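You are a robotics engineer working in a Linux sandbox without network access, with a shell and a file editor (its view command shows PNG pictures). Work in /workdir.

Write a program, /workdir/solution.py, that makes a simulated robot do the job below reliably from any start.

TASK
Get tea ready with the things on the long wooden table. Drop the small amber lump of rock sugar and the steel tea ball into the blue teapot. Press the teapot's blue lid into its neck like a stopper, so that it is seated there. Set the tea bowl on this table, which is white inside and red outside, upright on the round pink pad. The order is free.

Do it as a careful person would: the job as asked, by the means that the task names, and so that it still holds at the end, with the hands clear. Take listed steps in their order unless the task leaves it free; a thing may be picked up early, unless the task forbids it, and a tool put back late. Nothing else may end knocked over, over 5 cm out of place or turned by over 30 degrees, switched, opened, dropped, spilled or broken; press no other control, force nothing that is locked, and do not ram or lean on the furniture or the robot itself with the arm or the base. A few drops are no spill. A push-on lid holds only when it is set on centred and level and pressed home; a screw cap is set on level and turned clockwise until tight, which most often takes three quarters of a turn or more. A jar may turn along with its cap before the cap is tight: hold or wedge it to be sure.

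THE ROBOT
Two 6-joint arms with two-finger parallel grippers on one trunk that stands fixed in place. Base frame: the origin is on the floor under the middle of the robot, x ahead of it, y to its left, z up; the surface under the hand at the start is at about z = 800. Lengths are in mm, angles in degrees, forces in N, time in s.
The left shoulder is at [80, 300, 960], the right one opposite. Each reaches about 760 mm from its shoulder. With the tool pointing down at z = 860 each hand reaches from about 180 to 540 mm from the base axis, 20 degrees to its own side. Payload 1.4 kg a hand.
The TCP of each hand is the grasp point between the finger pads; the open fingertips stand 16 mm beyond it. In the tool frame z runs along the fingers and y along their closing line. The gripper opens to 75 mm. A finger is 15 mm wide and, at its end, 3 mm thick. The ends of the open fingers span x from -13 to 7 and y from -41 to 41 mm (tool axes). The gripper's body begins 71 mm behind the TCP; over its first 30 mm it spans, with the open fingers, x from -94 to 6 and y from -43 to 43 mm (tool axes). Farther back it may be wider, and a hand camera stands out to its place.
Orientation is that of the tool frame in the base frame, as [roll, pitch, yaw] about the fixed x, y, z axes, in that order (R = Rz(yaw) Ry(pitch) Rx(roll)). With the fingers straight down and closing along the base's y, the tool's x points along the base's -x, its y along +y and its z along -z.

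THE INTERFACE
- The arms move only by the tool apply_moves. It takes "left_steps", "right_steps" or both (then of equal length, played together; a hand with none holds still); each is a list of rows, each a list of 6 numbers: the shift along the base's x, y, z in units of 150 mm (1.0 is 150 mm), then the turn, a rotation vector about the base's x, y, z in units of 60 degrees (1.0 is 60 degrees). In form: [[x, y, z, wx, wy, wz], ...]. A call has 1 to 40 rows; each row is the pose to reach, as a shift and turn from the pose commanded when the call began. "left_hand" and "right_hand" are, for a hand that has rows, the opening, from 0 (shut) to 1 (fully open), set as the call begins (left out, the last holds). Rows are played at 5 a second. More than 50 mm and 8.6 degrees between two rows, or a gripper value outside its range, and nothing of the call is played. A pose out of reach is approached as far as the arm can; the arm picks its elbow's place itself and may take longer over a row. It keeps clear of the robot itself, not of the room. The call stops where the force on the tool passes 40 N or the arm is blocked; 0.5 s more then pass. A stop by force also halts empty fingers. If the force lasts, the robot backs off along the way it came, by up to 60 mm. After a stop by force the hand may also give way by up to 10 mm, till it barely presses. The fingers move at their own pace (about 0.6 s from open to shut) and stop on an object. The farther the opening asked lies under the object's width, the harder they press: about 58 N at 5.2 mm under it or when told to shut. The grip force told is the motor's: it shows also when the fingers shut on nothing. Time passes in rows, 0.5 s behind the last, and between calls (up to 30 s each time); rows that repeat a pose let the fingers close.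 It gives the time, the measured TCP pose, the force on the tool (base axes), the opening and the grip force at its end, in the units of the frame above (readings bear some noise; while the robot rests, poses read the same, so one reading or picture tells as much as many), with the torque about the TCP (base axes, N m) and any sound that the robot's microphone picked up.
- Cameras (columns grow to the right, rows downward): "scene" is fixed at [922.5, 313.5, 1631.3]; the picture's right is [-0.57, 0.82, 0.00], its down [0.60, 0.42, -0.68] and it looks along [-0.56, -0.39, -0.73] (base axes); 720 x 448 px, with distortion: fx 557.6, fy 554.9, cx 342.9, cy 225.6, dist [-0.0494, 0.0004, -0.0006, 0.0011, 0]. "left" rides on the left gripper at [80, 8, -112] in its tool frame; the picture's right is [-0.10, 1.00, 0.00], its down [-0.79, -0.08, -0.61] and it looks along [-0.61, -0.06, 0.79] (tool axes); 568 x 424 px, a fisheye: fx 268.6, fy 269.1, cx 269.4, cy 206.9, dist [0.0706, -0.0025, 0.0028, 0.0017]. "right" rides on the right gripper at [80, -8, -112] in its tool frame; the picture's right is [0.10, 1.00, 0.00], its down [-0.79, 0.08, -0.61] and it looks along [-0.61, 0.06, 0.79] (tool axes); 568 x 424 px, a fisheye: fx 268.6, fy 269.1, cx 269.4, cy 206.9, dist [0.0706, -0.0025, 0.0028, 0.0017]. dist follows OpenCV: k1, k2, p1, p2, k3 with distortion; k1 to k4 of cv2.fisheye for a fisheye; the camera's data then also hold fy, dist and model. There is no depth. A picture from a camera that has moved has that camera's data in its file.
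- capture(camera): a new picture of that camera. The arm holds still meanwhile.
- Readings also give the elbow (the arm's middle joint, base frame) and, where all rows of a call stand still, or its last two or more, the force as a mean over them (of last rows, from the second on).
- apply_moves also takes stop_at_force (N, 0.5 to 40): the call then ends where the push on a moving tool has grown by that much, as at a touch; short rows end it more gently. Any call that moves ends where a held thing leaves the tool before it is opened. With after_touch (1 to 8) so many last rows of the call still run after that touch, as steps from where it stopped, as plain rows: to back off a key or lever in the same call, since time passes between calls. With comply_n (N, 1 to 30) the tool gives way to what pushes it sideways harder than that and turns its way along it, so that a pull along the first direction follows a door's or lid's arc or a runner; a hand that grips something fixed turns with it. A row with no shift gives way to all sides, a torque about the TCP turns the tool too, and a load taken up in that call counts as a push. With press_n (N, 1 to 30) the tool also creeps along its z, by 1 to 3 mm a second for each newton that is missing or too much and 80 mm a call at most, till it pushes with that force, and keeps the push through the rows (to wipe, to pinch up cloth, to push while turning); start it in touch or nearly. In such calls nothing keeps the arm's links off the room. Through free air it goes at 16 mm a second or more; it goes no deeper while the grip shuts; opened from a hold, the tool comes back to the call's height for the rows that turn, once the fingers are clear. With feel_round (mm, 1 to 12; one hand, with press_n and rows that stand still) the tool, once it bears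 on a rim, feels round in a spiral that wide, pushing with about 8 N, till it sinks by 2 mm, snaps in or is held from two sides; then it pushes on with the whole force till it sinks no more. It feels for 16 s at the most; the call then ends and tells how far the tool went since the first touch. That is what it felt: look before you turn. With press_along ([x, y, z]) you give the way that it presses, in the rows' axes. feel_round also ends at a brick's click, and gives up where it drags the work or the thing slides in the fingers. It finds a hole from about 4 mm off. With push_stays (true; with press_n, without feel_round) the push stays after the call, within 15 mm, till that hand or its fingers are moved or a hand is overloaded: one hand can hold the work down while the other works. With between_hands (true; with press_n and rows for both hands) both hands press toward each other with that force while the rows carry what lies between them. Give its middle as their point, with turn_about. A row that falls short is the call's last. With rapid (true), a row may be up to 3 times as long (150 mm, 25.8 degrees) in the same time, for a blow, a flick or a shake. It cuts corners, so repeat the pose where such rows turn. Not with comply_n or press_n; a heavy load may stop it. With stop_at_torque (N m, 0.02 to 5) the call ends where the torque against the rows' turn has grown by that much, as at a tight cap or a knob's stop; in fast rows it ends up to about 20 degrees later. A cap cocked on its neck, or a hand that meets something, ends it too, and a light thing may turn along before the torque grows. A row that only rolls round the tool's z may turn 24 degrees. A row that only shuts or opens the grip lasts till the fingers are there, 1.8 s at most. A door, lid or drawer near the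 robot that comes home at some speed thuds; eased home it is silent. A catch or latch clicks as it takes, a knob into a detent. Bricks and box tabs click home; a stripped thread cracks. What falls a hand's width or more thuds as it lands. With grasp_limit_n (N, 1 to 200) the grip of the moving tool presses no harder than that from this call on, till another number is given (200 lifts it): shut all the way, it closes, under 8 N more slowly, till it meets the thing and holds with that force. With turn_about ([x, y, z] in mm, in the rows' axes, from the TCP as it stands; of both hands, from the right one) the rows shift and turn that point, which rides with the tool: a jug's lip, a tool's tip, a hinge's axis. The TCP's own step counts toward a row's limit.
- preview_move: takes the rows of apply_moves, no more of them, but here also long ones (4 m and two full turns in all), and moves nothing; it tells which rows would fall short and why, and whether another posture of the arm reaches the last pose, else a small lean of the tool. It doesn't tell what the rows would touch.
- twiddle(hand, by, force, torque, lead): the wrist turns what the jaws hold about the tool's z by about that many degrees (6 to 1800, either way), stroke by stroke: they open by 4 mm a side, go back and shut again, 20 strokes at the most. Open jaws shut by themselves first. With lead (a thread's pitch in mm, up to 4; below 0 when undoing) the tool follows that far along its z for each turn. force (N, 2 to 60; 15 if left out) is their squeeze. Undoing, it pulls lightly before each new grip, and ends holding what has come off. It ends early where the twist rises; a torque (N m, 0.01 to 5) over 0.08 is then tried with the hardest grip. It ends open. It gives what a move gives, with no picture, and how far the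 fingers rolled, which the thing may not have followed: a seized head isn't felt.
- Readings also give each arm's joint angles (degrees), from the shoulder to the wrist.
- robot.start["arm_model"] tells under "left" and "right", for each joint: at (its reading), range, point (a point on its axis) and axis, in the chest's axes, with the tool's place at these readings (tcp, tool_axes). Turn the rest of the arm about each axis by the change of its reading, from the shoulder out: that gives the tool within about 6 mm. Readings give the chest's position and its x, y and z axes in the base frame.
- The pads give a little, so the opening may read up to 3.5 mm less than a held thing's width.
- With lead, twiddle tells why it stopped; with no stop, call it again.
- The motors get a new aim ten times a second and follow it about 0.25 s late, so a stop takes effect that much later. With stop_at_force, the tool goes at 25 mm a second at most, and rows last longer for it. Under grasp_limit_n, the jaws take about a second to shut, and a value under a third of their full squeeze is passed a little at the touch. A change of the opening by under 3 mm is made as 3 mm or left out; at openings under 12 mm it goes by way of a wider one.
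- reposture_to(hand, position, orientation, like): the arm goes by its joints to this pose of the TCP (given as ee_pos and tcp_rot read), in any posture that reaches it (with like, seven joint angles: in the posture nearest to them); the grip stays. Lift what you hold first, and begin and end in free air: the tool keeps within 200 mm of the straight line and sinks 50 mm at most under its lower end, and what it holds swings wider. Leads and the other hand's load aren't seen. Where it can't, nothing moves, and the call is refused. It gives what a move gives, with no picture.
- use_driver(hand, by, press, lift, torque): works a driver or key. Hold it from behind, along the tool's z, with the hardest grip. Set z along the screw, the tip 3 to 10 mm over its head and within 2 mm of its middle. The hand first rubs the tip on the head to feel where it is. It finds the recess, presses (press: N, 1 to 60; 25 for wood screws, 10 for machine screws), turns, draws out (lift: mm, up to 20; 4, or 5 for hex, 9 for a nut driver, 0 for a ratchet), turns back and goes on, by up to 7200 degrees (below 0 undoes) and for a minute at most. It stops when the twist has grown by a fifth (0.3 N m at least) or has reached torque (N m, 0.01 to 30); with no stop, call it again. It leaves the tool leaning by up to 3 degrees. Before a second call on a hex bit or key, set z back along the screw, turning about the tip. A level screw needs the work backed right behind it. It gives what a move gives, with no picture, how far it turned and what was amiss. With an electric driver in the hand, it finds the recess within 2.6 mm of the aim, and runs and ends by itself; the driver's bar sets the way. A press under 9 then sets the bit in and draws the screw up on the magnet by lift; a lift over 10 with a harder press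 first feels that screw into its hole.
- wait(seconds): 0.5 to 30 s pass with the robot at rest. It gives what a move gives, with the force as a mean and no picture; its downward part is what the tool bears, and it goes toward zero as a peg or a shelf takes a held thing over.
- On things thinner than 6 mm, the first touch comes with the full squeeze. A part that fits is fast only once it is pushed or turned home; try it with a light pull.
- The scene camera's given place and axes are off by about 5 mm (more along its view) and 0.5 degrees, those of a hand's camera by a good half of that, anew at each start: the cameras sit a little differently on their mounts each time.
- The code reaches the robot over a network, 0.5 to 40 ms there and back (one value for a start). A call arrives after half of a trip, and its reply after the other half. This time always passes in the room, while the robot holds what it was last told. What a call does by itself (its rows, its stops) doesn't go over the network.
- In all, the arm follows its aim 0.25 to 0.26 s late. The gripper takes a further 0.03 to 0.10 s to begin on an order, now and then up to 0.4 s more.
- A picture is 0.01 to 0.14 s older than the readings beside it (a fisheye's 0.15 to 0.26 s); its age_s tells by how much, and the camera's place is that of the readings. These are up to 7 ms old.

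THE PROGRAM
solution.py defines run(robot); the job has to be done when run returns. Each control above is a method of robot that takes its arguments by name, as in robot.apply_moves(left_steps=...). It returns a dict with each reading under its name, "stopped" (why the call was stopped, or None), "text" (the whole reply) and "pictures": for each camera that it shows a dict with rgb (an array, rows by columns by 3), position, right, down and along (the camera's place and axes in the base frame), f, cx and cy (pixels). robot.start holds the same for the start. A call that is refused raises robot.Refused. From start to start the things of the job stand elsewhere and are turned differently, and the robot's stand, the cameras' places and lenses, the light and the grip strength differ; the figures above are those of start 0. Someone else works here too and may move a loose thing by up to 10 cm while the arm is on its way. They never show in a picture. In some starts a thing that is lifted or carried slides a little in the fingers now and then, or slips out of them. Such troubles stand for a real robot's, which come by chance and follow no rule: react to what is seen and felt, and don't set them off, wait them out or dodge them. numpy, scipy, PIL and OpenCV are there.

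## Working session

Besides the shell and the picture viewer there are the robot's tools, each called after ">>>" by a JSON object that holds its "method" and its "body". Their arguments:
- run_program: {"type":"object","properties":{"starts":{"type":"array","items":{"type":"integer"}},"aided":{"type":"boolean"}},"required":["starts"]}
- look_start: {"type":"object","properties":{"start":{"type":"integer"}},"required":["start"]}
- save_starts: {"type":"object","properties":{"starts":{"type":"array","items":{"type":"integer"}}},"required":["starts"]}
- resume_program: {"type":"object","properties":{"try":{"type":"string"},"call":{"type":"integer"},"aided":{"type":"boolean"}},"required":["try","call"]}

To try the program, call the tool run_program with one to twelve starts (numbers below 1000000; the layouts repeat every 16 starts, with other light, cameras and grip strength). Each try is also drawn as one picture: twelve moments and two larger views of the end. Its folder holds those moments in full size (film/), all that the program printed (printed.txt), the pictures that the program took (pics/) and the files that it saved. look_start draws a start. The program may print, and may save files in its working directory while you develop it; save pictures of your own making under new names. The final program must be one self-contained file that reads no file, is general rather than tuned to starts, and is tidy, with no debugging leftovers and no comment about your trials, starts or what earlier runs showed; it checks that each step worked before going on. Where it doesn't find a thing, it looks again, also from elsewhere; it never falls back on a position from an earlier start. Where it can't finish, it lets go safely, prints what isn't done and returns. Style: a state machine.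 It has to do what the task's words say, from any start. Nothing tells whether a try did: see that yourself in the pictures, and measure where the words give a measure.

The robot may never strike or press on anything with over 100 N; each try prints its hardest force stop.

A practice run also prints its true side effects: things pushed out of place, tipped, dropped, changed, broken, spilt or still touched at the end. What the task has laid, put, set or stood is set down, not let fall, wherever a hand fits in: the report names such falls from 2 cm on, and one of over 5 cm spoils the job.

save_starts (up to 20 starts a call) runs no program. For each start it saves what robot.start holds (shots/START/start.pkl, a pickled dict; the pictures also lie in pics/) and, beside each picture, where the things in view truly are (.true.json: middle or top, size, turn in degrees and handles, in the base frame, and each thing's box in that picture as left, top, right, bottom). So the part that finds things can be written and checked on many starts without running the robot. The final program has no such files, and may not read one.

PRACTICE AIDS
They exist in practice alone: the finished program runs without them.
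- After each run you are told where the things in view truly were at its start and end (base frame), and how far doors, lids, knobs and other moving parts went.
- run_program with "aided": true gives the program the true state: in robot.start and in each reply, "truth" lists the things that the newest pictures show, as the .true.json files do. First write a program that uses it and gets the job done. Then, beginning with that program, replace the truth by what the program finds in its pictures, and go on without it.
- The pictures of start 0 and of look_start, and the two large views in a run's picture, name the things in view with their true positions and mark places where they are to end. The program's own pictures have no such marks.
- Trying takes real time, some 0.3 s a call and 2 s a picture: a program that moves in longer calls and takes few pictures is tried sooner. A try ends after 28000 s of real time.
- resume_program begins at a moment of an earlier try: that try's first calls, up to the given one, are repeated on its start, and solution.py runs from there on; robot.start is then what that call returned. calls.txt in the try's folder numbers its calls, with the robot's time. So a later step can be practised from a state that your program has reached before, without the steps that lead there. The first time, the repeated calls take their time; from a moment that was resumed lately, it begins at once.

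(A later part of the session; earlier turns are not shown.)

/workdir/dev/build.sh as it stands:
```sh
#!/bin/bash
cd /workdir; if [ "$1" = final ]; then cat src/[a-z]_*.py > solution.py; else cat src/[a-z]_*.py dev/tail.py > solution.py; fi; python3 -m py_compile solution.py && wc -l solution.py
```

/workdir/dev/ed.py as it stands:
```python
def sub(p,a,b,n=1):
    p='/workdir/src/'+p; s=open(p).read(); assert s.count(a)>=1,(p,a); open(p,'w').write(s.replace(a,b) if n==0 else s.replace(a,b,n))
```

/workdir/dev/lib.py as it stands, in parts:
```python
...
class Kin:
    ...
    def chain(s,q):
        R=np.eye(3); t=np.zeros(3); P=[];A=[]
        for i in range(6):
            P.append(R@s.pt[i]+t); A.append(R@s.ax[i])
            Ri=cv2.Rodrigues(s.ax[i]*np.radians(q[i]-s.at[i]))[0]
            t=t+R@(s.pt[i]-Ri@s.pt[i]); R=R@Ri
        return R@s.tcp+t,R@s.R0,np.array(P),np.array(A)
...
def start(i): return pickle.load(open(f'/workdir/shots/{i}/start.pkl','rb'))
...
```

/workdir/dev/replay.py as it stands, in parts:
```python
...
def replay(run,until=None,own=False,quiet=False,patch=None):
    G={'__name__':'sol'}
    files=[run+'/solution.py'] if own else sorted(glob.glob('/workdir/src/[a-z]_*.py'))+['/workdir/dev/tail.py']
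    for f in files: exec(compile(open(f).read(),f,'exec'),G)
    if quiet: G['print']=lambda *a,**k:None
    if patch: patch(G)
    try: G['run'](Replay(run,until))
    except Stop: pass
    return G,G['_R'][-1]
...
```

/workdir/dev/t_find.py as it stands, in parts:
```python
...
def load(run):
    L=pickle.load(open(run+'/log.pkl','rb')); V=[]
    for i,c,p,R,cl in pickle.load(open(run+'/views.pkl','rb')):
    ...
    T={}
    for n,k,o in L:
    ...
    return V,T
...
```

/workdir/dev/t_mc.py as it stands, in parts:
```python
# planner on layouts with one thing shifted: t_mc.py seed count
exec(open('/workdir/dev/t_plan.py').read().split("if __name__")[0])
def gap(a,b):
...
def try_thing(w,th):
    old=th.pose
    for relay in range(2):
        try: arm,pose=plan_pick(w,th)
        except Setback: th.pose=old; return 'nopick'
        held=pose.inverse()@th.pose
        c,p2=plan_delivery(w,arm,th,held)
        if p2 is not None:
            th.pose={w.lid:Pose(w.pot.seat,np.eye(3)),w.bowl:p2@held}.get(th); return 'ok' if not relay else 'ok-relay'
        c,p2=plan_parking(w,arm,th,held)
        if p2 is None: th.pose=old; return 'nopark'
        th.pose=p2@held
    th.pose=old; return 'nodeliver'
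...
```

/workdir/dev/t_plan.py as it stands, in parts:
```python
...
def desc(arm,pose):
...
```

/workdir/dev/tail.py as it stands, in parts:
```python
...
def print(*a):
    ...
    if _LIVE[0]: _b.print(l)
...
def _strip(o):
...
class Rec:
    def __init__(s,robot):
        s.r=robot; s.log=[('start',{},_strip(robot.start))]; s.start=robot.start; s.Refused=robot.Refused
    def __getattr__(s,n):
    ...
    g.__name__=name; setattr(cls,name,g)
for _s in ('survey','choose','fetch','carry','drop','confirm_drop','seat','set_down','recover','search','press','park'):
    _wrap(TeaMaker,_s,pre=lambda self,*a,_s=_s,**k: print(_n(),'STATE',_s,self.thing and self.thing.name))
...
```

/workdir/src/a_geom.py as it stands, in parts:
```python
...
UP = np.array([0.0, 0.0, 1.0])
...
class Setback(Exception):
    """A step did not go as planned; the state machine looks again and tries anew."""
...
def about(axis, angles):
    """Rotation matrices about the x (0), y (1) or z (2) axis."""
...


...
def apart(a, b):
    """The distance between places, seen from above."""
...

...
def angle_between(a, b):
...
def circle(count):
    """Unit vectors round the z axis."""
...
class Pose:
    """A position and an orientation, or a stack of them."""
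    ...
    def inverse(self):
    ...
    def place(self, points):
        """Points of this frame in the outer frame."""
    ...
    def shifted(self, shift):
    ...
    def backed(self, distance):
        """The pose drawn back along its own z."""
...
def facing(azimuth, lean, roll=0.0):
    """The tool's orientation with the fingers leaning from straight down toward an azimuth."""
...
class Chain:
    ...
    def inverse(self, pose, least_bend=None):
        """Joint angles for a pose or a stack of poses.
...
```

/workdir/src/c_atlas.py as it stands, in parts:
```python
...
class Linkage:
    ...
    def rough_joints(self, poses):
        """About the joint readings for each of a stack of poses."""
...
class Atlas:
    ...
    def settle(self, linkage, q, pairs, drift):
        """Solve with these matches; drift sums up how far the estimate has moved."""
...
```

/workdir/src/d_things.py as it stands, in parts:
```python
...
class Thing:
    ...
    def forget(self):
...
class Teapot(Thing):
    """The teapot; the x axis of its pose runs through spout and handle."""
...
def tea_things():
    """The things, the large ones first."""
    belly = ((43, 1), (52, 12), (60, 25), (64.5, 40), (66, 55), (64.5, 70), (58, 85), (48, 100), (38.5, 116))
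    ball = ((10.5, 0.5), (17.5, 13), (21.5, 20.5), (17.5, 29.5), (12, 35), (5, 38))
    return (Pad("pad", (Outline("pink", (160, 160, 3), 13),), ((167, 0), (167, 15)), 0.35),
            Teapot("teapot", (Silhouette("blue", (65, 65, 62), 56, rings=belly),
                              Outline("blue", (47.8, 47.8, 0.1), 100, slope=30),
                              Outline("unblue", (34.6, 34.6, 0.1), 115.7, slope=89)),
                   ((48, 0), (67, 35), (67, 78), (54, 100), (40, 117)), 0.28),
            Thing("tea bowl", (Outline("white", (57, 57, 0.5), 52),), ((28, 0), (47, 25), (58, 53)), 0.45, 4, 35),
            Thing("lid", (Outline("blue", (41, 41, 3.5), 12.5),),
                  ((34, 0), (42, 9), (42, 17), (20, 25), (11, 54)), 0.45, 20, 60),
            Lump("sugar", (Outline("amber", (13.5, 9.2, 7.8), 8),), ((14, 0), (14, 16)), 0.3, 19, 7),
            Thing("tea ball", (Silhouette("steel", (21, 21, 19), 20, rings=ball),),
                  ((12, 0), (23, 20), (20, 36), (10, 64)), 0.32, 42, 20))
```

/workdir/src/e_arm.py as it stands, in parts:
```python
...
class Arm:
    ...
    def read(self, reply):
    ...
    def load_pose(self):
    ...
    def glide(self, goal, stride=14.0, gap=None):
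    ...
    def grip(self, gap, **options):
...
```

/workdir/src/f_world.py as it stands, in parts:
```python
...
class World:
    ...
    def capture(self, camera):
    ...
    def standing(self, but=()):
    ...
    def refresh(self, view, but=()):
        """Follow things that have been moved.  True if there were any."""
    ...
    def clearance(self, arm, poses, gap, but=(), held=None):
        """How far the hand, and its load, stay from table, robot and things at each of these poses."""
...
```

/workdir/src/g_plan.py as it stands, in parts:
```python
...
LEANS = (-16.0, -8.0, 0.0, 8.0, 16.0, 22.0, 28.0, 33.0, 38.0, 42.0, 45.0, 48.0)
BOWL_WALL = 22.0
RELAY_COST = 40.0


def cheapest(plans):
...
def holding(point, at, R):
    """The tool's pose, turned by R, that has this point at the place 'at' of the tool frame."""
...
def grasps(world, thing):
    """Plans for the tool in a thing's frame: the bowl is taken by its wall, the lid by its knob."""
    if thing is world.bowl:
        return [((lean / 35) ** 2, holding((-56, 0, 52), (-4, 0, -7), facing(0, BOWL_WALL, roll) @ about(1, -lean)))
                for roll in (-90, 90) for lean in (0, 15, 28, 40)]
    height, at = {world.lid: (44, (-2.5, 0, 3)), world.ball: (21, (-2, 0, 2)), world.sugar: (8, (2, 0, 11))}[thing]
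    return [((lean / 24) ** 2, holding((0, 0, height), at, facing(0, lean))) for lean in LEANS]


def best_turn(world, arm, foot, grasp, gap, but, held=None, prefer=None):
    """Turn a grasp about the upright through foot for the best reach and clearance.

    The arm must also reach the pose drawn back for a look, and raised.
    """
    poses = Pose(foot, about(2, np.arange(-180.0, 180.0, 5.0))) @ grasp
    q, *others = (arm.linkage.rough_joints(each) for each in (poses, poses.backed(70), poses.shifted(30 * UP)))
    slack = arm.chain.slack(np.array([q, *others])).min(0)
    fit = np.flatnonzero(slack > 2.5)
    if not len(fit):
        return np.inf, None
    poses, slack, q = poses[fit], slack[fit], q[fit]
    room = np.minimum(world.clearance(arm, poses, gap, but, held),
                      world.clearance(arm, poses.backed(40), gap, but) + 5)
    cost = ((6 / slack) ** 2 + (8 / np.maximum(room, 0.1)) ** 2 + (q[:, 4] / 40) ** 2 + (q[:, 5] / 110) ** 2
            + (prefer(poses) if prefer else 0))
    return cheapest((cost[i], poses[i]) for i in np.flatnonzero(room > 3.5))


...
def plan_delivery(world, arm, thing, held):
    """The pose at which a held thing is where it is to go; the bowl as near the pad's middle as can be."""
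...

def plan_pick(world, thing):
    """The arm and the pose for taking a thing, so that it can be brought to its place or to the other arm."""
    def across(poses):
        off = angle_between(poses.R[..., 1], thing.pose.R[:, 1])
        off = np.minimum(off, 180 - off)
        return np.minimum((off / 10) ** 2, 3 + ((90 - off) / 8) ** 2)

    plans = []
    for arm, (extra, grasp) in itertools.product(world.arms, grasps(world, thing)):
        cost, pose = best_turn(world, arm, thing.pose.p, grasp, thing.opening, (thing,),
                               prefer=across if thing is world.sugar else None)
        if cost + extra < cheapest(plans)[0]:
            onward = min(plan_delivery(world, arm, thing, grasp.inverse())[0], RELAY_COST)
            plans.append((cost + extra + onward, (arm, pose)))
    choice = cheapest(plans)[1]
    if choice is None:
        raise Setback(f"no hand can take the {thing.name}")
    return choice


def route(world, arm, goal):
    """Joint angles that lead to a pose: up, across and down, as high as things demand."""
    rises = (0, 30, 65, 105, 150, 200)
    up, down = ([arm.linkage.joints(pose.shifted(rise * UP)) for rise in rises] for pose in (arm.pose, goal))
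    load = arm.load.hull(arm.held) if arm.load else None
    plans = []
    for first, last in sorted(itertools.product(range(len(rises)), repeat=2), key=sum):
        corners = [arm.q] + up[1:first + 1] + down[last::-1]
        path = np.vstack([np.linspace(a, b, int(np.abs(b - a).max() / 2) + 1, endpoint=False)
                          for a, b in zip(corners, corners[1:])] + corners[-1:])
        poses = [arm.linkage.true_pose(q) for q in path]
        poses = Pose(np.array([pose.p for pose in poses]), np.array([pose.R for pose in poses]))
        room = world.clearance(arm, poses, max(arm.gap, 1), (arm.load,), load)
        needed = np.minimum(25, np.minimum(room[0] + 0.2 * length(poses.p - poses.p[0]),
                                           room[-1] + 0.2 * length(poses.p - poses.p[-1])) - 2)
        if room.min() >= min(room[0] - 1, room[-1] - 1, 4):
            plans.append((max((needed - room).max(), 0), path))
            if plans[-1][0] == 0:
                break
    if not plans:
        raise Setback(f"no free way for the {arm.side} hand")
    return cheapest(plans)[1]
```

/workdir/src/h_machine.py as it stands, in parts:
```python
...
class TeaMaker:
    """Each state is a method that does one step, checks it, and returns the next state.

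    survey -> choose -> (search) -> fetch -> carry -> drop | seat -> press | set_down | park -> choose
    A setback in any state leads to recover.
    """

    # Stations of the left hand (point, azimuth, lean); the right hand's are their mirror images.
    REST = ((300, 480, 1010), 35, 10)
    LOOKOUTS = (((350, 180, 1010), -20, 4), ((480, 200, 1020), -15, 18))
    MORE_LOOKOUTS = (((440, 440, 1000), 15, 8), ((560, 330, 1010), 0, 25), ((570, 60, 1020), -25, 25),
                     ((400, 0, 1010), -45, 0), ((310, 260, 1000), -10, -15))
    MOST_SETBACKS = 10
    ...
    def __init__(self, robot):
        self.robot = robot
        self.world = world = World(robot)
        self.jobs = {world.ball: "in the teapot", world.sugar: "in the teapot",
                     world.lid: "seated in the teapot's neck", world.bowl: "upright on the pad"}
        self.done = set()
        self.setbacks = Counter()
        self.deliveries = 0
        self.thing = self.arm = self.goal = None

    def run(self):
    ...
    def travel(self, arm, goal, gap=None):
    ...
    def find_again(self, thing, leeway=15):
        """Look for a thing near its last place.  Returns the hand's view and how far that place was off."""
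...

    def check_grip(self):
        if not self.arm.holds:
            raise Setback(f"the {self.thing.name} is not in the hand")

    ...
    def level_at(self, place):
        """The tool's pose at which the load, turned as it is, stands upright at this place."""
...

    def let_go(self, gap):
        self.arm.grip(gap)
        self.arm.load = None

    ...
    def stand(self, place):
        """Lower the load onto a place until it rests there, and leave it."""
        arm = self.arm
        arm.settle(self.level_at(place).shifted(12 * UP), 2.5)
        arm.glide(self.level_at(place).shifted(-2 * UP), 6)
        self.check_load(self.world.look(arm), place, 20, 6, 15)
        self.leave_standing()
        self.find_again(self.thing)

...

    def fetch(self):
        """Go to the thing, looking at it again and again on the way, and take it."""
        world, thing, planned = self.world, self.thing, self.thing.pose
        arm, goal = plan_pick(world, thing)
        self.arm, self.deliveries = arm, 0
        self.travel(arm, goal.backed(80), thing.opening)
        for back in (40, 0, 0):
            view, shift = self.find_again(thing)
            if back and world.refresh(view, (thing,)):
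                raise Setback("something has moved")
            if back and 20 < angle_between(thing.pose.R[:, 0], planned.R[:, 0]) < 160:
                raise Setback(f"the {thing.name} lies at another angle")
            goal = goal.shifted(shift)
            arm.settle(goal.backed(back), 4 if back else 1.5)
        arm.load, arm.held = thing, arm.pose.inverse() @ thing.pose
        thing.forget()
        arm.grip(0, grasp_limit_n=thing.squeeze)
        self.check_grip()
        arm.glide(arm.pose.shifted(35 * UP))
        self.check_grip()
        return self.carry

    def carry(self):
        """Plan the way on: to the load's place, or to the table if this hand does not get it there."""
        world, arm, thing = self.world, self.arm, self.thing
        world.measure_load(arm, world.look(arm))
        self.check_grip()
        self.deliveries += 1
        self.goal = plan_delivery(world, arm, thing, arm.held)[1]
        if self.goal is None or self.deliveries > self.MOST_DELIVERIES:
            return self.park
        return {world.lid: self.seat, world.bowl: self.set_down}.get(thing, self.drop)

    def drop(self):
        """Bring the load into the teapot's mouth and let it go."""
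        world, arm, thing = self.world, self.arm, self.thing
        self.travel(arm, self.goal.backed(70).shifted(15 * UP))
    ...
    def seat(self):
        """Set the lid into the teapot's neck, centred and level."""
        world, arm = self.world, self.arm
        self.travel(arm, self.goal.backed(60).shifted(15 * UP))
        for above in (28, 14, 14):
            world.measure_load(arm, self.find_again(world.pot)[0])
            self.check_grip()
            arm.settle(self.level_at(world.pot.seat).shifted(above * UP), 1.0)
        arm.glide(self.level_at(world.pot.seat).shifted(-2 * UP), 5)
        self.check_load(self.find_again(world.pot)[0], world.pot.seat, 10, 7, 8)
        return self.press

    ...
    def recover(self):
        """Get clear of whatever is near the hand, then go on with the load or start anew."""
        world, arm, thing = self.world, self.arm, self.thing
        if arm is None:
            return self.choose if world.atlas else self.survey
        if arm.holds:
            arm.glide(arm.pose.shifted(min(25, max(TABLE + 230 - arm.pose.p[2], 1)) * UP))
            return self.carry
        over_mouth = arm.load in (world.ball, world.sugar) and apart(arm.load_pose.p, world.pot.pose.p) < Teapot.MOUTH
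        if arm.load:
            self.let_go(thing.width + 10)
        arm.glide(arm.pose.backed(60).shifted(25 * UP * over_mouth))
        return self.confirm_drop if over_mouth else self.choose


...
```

```bash
cd /workdir && cp -r src /tmp/src_023 && cat > /tmp/e1.py <<'E'
exec(open('/workdir/dev/ed.py').read())
sub('d_things.py','''((48, 0), (67, 35), (67, 78), (54, 100), (40, 117)), 0.28),''','''((48, 0), (67, 35), (67, 78), (54, 100), (40, 117)), 0.28, 4, 40),''')
sub('g_plan.py','''BOWL_WALL = 22.0
RELAY_COST = 40.0
''','''RELAY_COST = 40.0
TEAPOT_SLIDE = 40.0
''')
sub('g_plan.py','''    """Plans for the tool in a thing's frame: the bowl is taken by its wall, the lid by its knob."""
    if thing is world.bowl:
        return [((lean / 35) ** 2, holding((-56, 0, 52), (-4, 0, -7), facing(0, BOWL_WALL, roll) @ about(1, -lean)))
                for roll in (-90, 90) for lean in (0, 15, 28, 40)]
''','''    """Plans for the tool in a thing's frame: bowl and teapot are taken by the wall, the lid by its knob."""
    if thing in (world.bowl, world.pot):
        rim, wall = ((-56, 0, 52), 22) if thing is world.bowl else ((-37, 0, Teapot.RIM), -22)
        return [((lean / 35) ** 2, holding(rim, (-4, 0, -7), facing(0, wall, roll) @ about(1, -lean)))
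                for roll in (-90, 90) for lean in (0, 15, 28, 40)]
''')
sub('g_plan.py','''def best_turn(world, arm, foot, grasp, gap, but, held=None, prefer=None):
    """Turn a grasp about the upright through foot for the best reach and clearance.

    The arm must also reach the pose drawn back for a look, and raised.
    """
    poses = Pose(foot, about(2, np.arange(-180.0, 180.0, 5.0))) @ grasp
    q, *others = (arm.linkage.rough_joints(each) for each in (poses, poses.backed(70), poses.shifted(30 * UP)))
    slack = arm.chain.slack(np.array([q, *others])).min(0)
    fit = np.flatnonzero(slack > 2.5)
    if not len(fit):
        return np.inf, None
    poses, slack, q = poses[fit], slack[fit], q[fit]
''','''def best_turn(world, arm, foot, grasp, gap, but, held=None, prefer=None, onward=30 * UP):
    """Turn a grasp about the upright through foot for the best reach and clearance.

    The arm must also, or nearly, reach the pose drawn back for a look, and the pose shifted onward.
    """
    poses = Pose(foot, about(2, np.arange(-180.0, 180.0, 5.0))) @ grasp
    q = np.array([arm.linkage.rough_joints(each) for each in (poses, poses.backed(70), poses.shifted(onward))])
    slack = arm.chain.slack(q)
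    fit = np.flatnonzero((slack[0] > 2.5) & (slack.min(0) > -4))
    if not len(fit):
        return np.inf, None
    poses, slack, q = poses[fit], np.maximum(slack.min(0)[fit], 1.5), q[0, fit]
''')
old=open('/workdir/src/g_plan.py').read()
a=old.index('def plan_pick'); b=old.index('def route')
sub('g_plan.py',old[a:b],'''def askew(poses, thing):
    """By how much the fingers' closing line is off the line across a thing."""
    off = angle_between(poses.R[..., 1] * [1, 1, 0], thing.pose.R[:, 1])
    return np.minimum(off, 180 - off)


def plan_pick(world, thing):
    """The arm and the pose for taking a thing, so that it can be brought to its place or to the other arm."""
    def square(poses):
        return np.minimum((askew(poses, thing) / 10) ** 2, 3 + ((90 - askew(poses, thing)) / 8) ** 2)

    plans = []
    for arm, (extra, grasp) in itertools.product(world.arms, grasps(world, thing)):
        cost, pose = best_turn(world, arm, thing.pose.p, grasp, thing.opening, (thing,),
                               prefer=square if thing is world.sugar else None)
        if cost + extra < cheapest(plans)[0]:
            onward = min(plan_delivery(world, arm, thing, grasp.inverse())[0], RELAY_COST)
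            plans.append((cost + extra + onward, (arm, pose)))
    return cheapest(plans)


def plan_slide(world):
    """The arm, the pose and the shift for sliding the teapot to where it has most room."""
    pot, plans = world.pot, []
    tubes, shifts = np.array(pot.tubes()), TEAPOT_SLIDE * circle(24)
    gaps = [apart(tubes[:, :3] + shifts[:, None], other.pose.p) - tubes[:, 3] - other.radius
            for other in world.standing((pot,))]
    shift = shifts[np.argmax(np.min(gaps, (0, 2)))]
    for arm, (extra, grasp) in itertools.product(world.arms, grasps(world, pot)):
        cost, pose = best_turn(world, arm, pot.pose.p, grasp, pot.opening, (pot,), onward=shift,
                               prefer=lambda poses: (askew(poses, pot) / 30) ** 6)
        plans.append((cost + extra, (arm, pose, shift)))
    return cheapest(plans)


''')
old=open('/workdir/src/h_machine.py').read()
a=old.index('    def fetch'); b=old.index('    def carry')
sub('h_machine.py',old[a:b],'''    def fetch(self):
        """Take the thing and lift it, unless the teapot has to make room for that first."""
        world, thing = self.world, self.thing
        choice = plan_pick(world, thing)[1]
        if choice is None and not self.room_made and apart(thing.pose.p, world.pot.pose.p) < 130 + thing.radius:
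            return self.make_room
        if choice is None:
            raise Setback(f"no hand can take the {thing.name}")
        self.arm, goal = choice
        self.approach(thing, goal)
        arm, self.deliveries = self.arm, 0
        arm.load, arm.held = thing, arm.pose.inverse() @ thing.pose
        thing.forget()
        arm.grip(0, grasp_limit_n=thing.squeeze)
        self.check_grip()
        arm.glide(arm.pose.shifted(35 * UP))
        self.check_grip()
        return self.carry

    def make_room(self):
        """Slide the teapot by its rim, once and only a little, away from a thing that lies too close to it."""
        pot, choice = self.world.pot, plan_slide(self.world)[1]
        if choice is None:
            raise Setback("no hand can move the teapot")
        self.arm, goal, shift = choice
        self.approach(pot, goal)
        arm, self.room_made = self.arm, True
        arm.grip(0, grasp_limit_n=pot.squeeze)
        arm.glide(arm.pose.shifted(shift + 2 * UP), 5)
        arm.grip(pot.opening)
        pot.pose = pot.pose.shifted(shift)
        arm.glide(arm.pose.backed(70))
        self.find_again(pot)
        return self.choose

''')
sub('h_machine.py','''    def check_grip(self):''','''    def approach(self, thing, goal):
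        """Bring the open fingers round a thing, looking at it again and again on the way."""
        world, arm, planned = self.world, self.arm, thing.pose
        self.travel(arm, goal.backed(80), thing.opening)
        for back in (40, 0, 0):
            view, shift = self.find_again(thing)
            if back and world.refresh(view, (thing,)):
                raise Setback("something has moved")
            if back and 20 < angle_between(thing.pose.R[:, 0], planned.R[:, 0]) < 160:
                raise Setback(f"the {thing.name} lies at another angle")
            goal = goal.shifted(shift)
            arm.settle(goal.backed(back), 4 if back else 1.5)

    def check_grip(self):''')
sub('h_machine.py','''    def let_go(self, gap):''','''    def lower_onto(self, place):
        """Lower the load gently, and again if the joints' friction has left it hanging."""
        for _ in range(3):
            self.arm.glide(self.level_at(place).shifted(-2 * UP), 5)
            if self.arm.load_pose.p[2] < place[2] + 5:
                break

    def let_go(self, gap):''')
sub('h_machine.py','''        arm.glide(self.level_at(place).shifted(-2 * UP), 6)
''','''        self.lower_onto(place)
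''')
sub('h_machine.py','''        arm.glide(self.level_at(world.pot.seat).shifted(-2 * UP), 5)
''','''        self.lower_onto(world.pot.seat)
''')
sub('h_machine.py','''        self.deliveries = 0
        self.thing =''','''        self.deliveries = 0
        self.room_made = False
        self.thing =''')
sub('h_machine.py','''        if arm.load:
            self.let_go(thing.width + 10)
''','''        if arm.load or arm.gap < 10:
            self.let_go(arm.load.width + 10 if arm.load else world.pot.opening)
''')
sub('h_machine.py','''        world, arm, thing = self.world, self.arm, self.thing
        if arm is None:''','''        world, arm = self.world, self.arm
        if arm is None:''')
sub('h_machine.py','''    survey -> choose -> (search) -> fetch -> carry -> drop | seat -> press | set_down | park -> choose
''','''    survey -> choose -> search | fetch
    fetch -> make_room | carry
    carry -> drop -> confirm_drop | seat -> press | set_down | park, each of which leads back to choose
''')
E
python3 /tmp/e1.py && sed -i "s/'search','press','park')/'search','press','park','make_room')/" dev/tail.py && python3 - <<'E'
import re
s=open('/workdir/dev/t_plan.py').read()
s=s.replace("""            try: arm,pose=plan_pick(w,th)
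            except Setback as e: print(i,e,th.pose.p); continue
""","""            ch=plan_pick(w,th)[1]
            if ch is None: print(i,'nopick',th.pose.p); continue
            arm,pose=ch
""")
open('/workdir/dev/t_plan.py','w').write(s)
s=open('/workdir/dev/t_mc.py').read()
s=s.replace("""        try: arm,pose=plan_pick(w,th)
        except Setback: th.pose=old; return 'nopick'
""","""        ch=plan_pick(w,th)[1]
        if ch is None and not getattr(w,'slid',0) and apart(th.pose.p,w.pot.pose.p)<130+th.radius:
            sl=plan_slide(w)[1]
            if sl: w.slid=1; w.pot.pose=w.pot.pose.shifted(sl[2]); print('  slide',sl[0].side,desc(sl[0],sl[1]),sl[2].round()); ch=plan_pick(w,th)[1]
        if ch is None: th.pose=old; return 'nopick'
        arm,pose=ch
""")
open('/workdir/dev/t_mc.py','w').write(s)
E
dev/build.sh && python3 dev/t_mc.py 32 1; python3 dev/t_plan.py 33 4
```

```text
1630 solution.py
  slide left lean 26 yaw  -5 roll   48 slack 18 [39. 10.  0.]
32 0 ok tea ball [416. 125.] {} [] 2s
33 tea ball r lean 38 yaw  -1 roll   -2 slack 14 room  39 | cost 2.1 lean 20 yaw  -1 roll   -2 slack 23 [  0.  -0. 122.]  1.8s
33 sugar    l lean 16 yaw  -0 roll   -1 slack 17 room  73 | cost 1.8 lean 40 yaw  -1 roll   -1 slack 14 [  0.   0. 110.]  0.7s
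33 lid      r lean 16 yaw  -1 roll   -4 slack 28 room  24 | cost 0.6 lean 16 yaw  -1 roll   -2 slack 18 [  0.   0. 104.]  0.2s
33 tea bowl r lean 45 yaw   0 roll  -32 slack 24 room  25 | cost 2.0 lean 45 yaw -12 roll  -45 slack 10 [-19.  -5.  15.]  0.4s
4 tea ball r lean  8 yaw  -0 roll   -2 slack 23 room  43 | cost 2.1 lean 20 yaw   0 roll    1 slack 21 [  0.   0. 122.]  1.7s
4 sugar    r lean 48 yaw  -1 roll   -0 slack  3 room   9 | cost 0.7 lean 20 yaw   0 roll    1 slack 21 [  0.   0. 110.]  0.4s
4 lid      r lean 22 yaw   0 roll    0 slack 36 room  71 | cost 0.4 lean 22 yaw   1 roll    2 slack 20 [  0.   0. 104.]  0.2s
4 tea bowl r lean 45 yaw   4 roll  -28 slack 19 room  46 | cost 5.7 lean 45 yaw -19 roll  -52 slack  8 [-40.  -2.  15.]  0.4s
```

>>> {"method": "run_program", "body": {"starts": [34], "aided": true}}

```text
start 34: the program ran to its end; ended at 211 s after 131 calls; force stops 0; side effects: none; picture: runs/024_start34/film.png
truly, at the start (base frame, mm): rock sugar lump middle [438.0, 73.0, 808.0], turned 68.0 degrees; teapot middle [466.0, -118.0, 858.0], turned -96.0 degrees; filled tea ball middle [292.0, 78.0, 832.0], turned 172.0 degrees; teapot lid middle [571.0, -446.0, 827.0], turned -96.0 degrees; tea bowl middle [318.0, -95.0, 827.0], turned 86.0 degrees; quilted pot pad middle [740.0, -215.0, 807.0]
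truly, at the end (base frame, mm): teapot middle [466.0, -117.0, 858.0], turned -96.0 degrees; teapot lid middle [469.0, -113.0, 931.0], turned -55.0 degrees; tea bowl middle [729.0, -219.0, 842.0], turned 32.0 degrees; quilted pot pad middle [740.0, -215.0, 807.0]
#131 END calls 132 cpu 30 MB 346
```

```bash
cd /workdir && head -20 runs/023_start34/calls.txt | cut -c1-150 && python3 - <<'E'
s=open('/workdir/dev/tail.py').read()
s=s.replace("""s.r=robot; s.log=[('start',{},_strip(robot.start))]; s.start=robot.start; s.Refused=robot.Refused""",
"""st=dict(robot.start)
        if type(robot).__name__!='Replay' and (len(st.get('pictures',{}))<3 or 'arm_model' not in st):
            _b.print('resumed', 'arm_model' in st, list(st.get('pictures',{})))
            st['pictures']={c:robot.capture(camera=c)['pictures'][c] for c in ('scene','left','right')}
            if 'arm_model' not in st: st['arm_model']=_pk.load(open('/workdir/shots/34/start.pkl','rb'))['arm_model']
        s.r=robot; s.log=[('start',{},_strip(st))]; s.start=st; s.Refused=robot.Refused""")
open('/workdir/dev/tail.py','w').write(s)
E
dev/build.sh
```

```text
1 1.8 s apply_moves
2 3.8 s apply_moves
3 3.8 s capture
4 5.6 s apply_moves
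5 5.6 s capture
6 9.2 s apply_moves
7 10.9 s apply_moves
8 12.9 s apply_moves
9 12.9 s capture
10 14.7 s apply_moves
11 14.7 s capture
12 18.3 s apply_moves
13 18.3 s capture
14 26.6 s capture
15 34.8 s apply_moves
16 34.8 s capture
17 36.9 s apply_moves
18 36.9 s capture
19 39.0 s apply_moves
20 40.0 s apply_moves
1635 solution.py
```

>>> {"method": "resume_program", "body": {"try": "023_start34", "call": 13, "aided": true}}

```text
start 34: the program ran to its end; ended at 303 s after 181 calls; force stops 0; side effects: none; picture: runs/025_start34/film.png
truly, at the start (base frame, mm): rock sugar lump middle [438.0, 73.0, 808.0], turned 68.0 degrees; teapot middle [466.0, -118.0, 858.0], turned -96.0 degrees; filled tea ball middle [292.0, 78.0, 832.0], turned 172.0 degrees; teapot lid middle [571.0, -446.0, 827.0], turned -96.0 degrees; tea bowl middle [318.0, -95.0, 827.0], turned 86.0 degrees; quilted pot pad middle [740.0, -215.0, 807.0]
truly, at the end (base frame, mm): rock sugar lump middle [458.0, -34.0, 815.0], turned -36.0 degrees; teapot middle [482.0, -36.0, 858.0], turned -102.0 degrees; filled tea ball middle [500.0, -14.0, 833.0], turned 178.0 degrees; teapot lid middle [482.0, -34.0, 931.0], turned -40.0 degrees; tea bowl middle [728.0, -218.0, 842.0], turned 31.0 degrees; quilted pot pad middle [740.0, -215.0, 807.0]
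resumed True ['scene']
#59 Setback: the teapot has moved
#75 Setback: the right arm has stopped: out of reach
#118 Setback: the lid does not sit right
#178 END calls 179 cpu 40 MB 324
```

```bash
cd /workdir && sed -n '/STATE fetch sugar/,/STATE fetch tea bowl/p' runs/025_start34/trace.txt | cut -c1-200
```

```text
#38 STATE fetch sugar
#38 STATE make_room sugar
   #40 locate teapot 1 True [469.3 -15.2 800.9] [ 0.1 -0.3  0.4] (K 0.68 2.1) (0.46 0.68 2.1)
   #42 locate teapot 1 True [469.3 -15.5 801.1] [ 0.1 -0.3  0.2] (K 0.67 2.0) (0.55 0.65 2.0)
   #48 locate teapot 1 True [469.3 -15.4 800.8] [-0.   0.2 -0.3] (K 0.55 1.8)
   #54 grip right 0 -> 7.4 41.2 [508.7 -28.4 909.1] lean 27
   #56 grip right 32 -> 32.3 0.4 [534.8 -43.8 907.5] lean 25
   #58 locate teapot 1 True [485.7 -30.4 800.8] [-18.2   4.9  -0. ] (K 0.05 2.1 @503,-32) (0.51 0.61 1.9)
   #59 locate teapot 2 True [485.8 -30.3 800.7] [-18.2   5.1  -0.1] (K 0.27 3.7) (0.52 0.64 3.6)
Setback: the teapot has moved
#59 STATE recover sugar
#60 STATE choose sugar
#62 STATE fetch sugar
   #65 look 512 [ 1.7 -1.5 -2.5 -0.   0.2 -0.2]
   #65 locate sugar 1 True [442.1  75.7 799.9] [ 0.3  1.5 -0.1] (K 0.72 1.0) (0.74 0.72 1.0)
   #67 locate sugar 1 True [442.1  75.5 799.7] [ 0.  -0.1 -0.2] (K 0.82 1.0) (0.81 0.82 1.0)
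   #70 locate sugar 1 True [442.1  75.4 799.6] [-0.  -0.1 -0.1] (K 0.88 1.0) (0.72 0.88 1.0)
   #71 grip right 0 -> 24.3 6.9 [438.7  77.9 817.4] lean 16
#72 STATE carry sugar
#73 STATE drop sugar
  #75 !! None ['right hand out of reach, approached as far as the arm can: row 14 (row 14: joint 4 at its end (1 is at the shoulder); short by 4.0 mm and 3.0 degrees)']
Setback: the right arm has stopped: out of reach
#75 STATE recover sugar
#76 STATE carry sugar
#77 STATE drop sugar
   #79 locate teapot 1 True [486.3 -30.  800.5] [ 0.5  0.3 -0.1] (K 0.74 2.2) (0.54 0.75 2.2)
   #84 locate teapot 1 True [486.3 -30.1 800.5] [ 0.  -0.1 -0. ] (K 0.55 1.9)
   #85 grip right 34.2 -> 34.2 0.0 [488.7 -35.  924.1] lean 20
#87 STATE confirm_drop sugar
   #90 locate sugar 2 False   
#90 STATE choose sugar
#91 STATE fetch lid
   #93 locate lid 1 True [ 574.1 -443.9  801.3] [-1.3  0.4  0.2] (K 0.57 1.0) (0.74 0.70 1.0)
   #95 locate lid 1 True [ 573.8 -443.3  801.5] [-0.3  0.6  0.2] (K 0.60 1.0) (0.69 0.48 1.0)
   #97 locate lid 1 True [ 574.5 -443.5  800.3] [ 0.7 -0.2 -1.1] (K 0.57 0.9) (0.66 0.56 0.9)
   #99 grip right 0 -> 20.6 54.4 [ 571.8 -443.1  845.4] lean 28
#100 STATE carry lid
   #101 load None [-0.9  0.1 -1.3 -0.1 -2.2  0.1] at [ 573.1 -444.2  832.2] tilt 1.5 fits 0.75 0.83 0.69 0.23 0.30
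#101 STATE seat lid
   #103 locate teapot 1 True [486.7 -29.9 800.8] [0.4 0.2 0.3] (K 0.71 1.4) (0.63 0.60 0.5 @529,3) (0.52 0.68 1.4)
   #103 load None [-0.   1.3  0.  -1.7  0.2  0.7] at [465.6 -46.4 976.6] tilt 1.5 fits 0.69 0.82 0.73 0.24 0.27
   #107 locate teapot 1 True [486.6 -29.9 800.4] [-0.   0.  -0.4] (K 0.60 1.2) (0.61 0.29 0.5 @525,3) (0.40 0.64 1.2)
   #107 load None [ 2.   1.  -3.9 -0.3  2.   0.6] at [484.3 -31.4 935.7] tilt 1.7 fits 0.60 0.77 0.69 0.44 0.36
   #109 locate teapot 1 True [486.4 -29.8 800.6] [-0.2  0.   0.2] (K 0.50 0.9) (0.47 0.44 0.9)
   #109 load None [ 0.6  0.4 -1.2 -0.5  0.9  0.8] at [484.9 -31.3 917.9] tilt 1.6 fits 0.63 0.65 0.63 0.26 0.34
   #118 locate teapot 1 True [486.8 -29.8 800.4] [ 0.3  0.  -0.2] (K 0.63 1.2) (0.52 0.62 1.2)
   #118 load None [-4.3 -0.1  5.9 -1.  -3.8 -0.1] at [503.1 -20.  916.9] tilt 7.3 fits 0.56 0.60 0.73 0.32 0.28
Setback: the lid does not sit right
#118 STATE recover lid
#119 STATE carry lid
   #120 load None [ 1.3  0.1 -2.   0.7  1.4  0.6] at [485.2 -30.8 911.8] tilt 0.3 fits 0.61 0.75 0.39 0.34 0.28
#120 STATE seat lid
   #122 locate teapot 1 True [486.8 -29.8 800.7] [ 0.  -0.   0.4] (K 0.56 1.0) (0.39 0.28 0.4 @428,-159)
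   #122 load None [-0.3  0.1  0.2 -0.1 -0.2  0.9] at [455.2 -48.1 956.7] tilt 3.3 fits 0.67 0.82 0.78 0.22 0.23
   #128 locate teapot 1 True [486.7 -29.9 800.4] [-0.1 -0.  -0.3] (K 0.59 1.2) (0.63 0.27 0.5 @523,7) (0.44 0.60 1.2)
   #128 load None [ 0.2 -0.1 -0.2  0.5  0.   0.9] at [486.2 -30.5 930.1] tilt 0.3 fits 0.75 0.75 0.76 0.19 0.22
   #131 locate teapot 1 True [486.6 -29.9 800.8] [-0.1 -0.1  0.4] (K 0.51 0.9) (0.61 0.28 0.5 @525,15) (0.54 0.27 1.2 @460,-54) (0.48 0.52 0.9)
   #131 load None [-1.4  0.2  2.1 -0.1 -1.7 -1.1] at [489.2 -28.9 918.7] tilt 2.2 fits 0.65 0.71 0.75 0.40 0.28
   #138 locate teapot 1 True [486.6 -29.9 800.8] [-0.   0.  -0.1] (K 0.52 0.9) (0.54 0.26 1.3 @460,-54) (0.49 0.51 0.9)
   #138 load None [-0.  -0.1 -0.2 -0.2  0.3  0.1] at [487.9 -28.7 906.9] tilt 0.3 fits 0.63 0.61 0.30 0.24 0.32
#138 STATE press lid
  #139 !! stopped in row 8 (right hand): the arm was blocked; the commanded pose is now the measured one []
   #140 exert [  3.5   2.2 -38. ] felt [-2.8 -1.8 30.4] moved [-0.9 -0.3 -1.8  0.1  0.2  0.1]
  #141 !! stopped in row 8 (right hand): the arm was blocked; the commanded pose is now the measured one []
   #142 exert [  3.5   2.2 -38. ] felt [-2.8 -1.8 30.4] moved [-1.3 -1.8  4.7 -0.1  0.3 -0.3]
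   #143 load None [-2.6 -0.4  0.3 -1.7 -2.9  1. ] at [487.4 -29.7 910.5] tilt 3.6 fits 0.43 0.28 0.32 0.26 0.21
   #144 grip right 48 -> 48.3 0.0 [483.4 -32.7 953.7] lean 25
   #146 covered True
#146 STATE choose lid
#148 STATE fetch tea bowl
```

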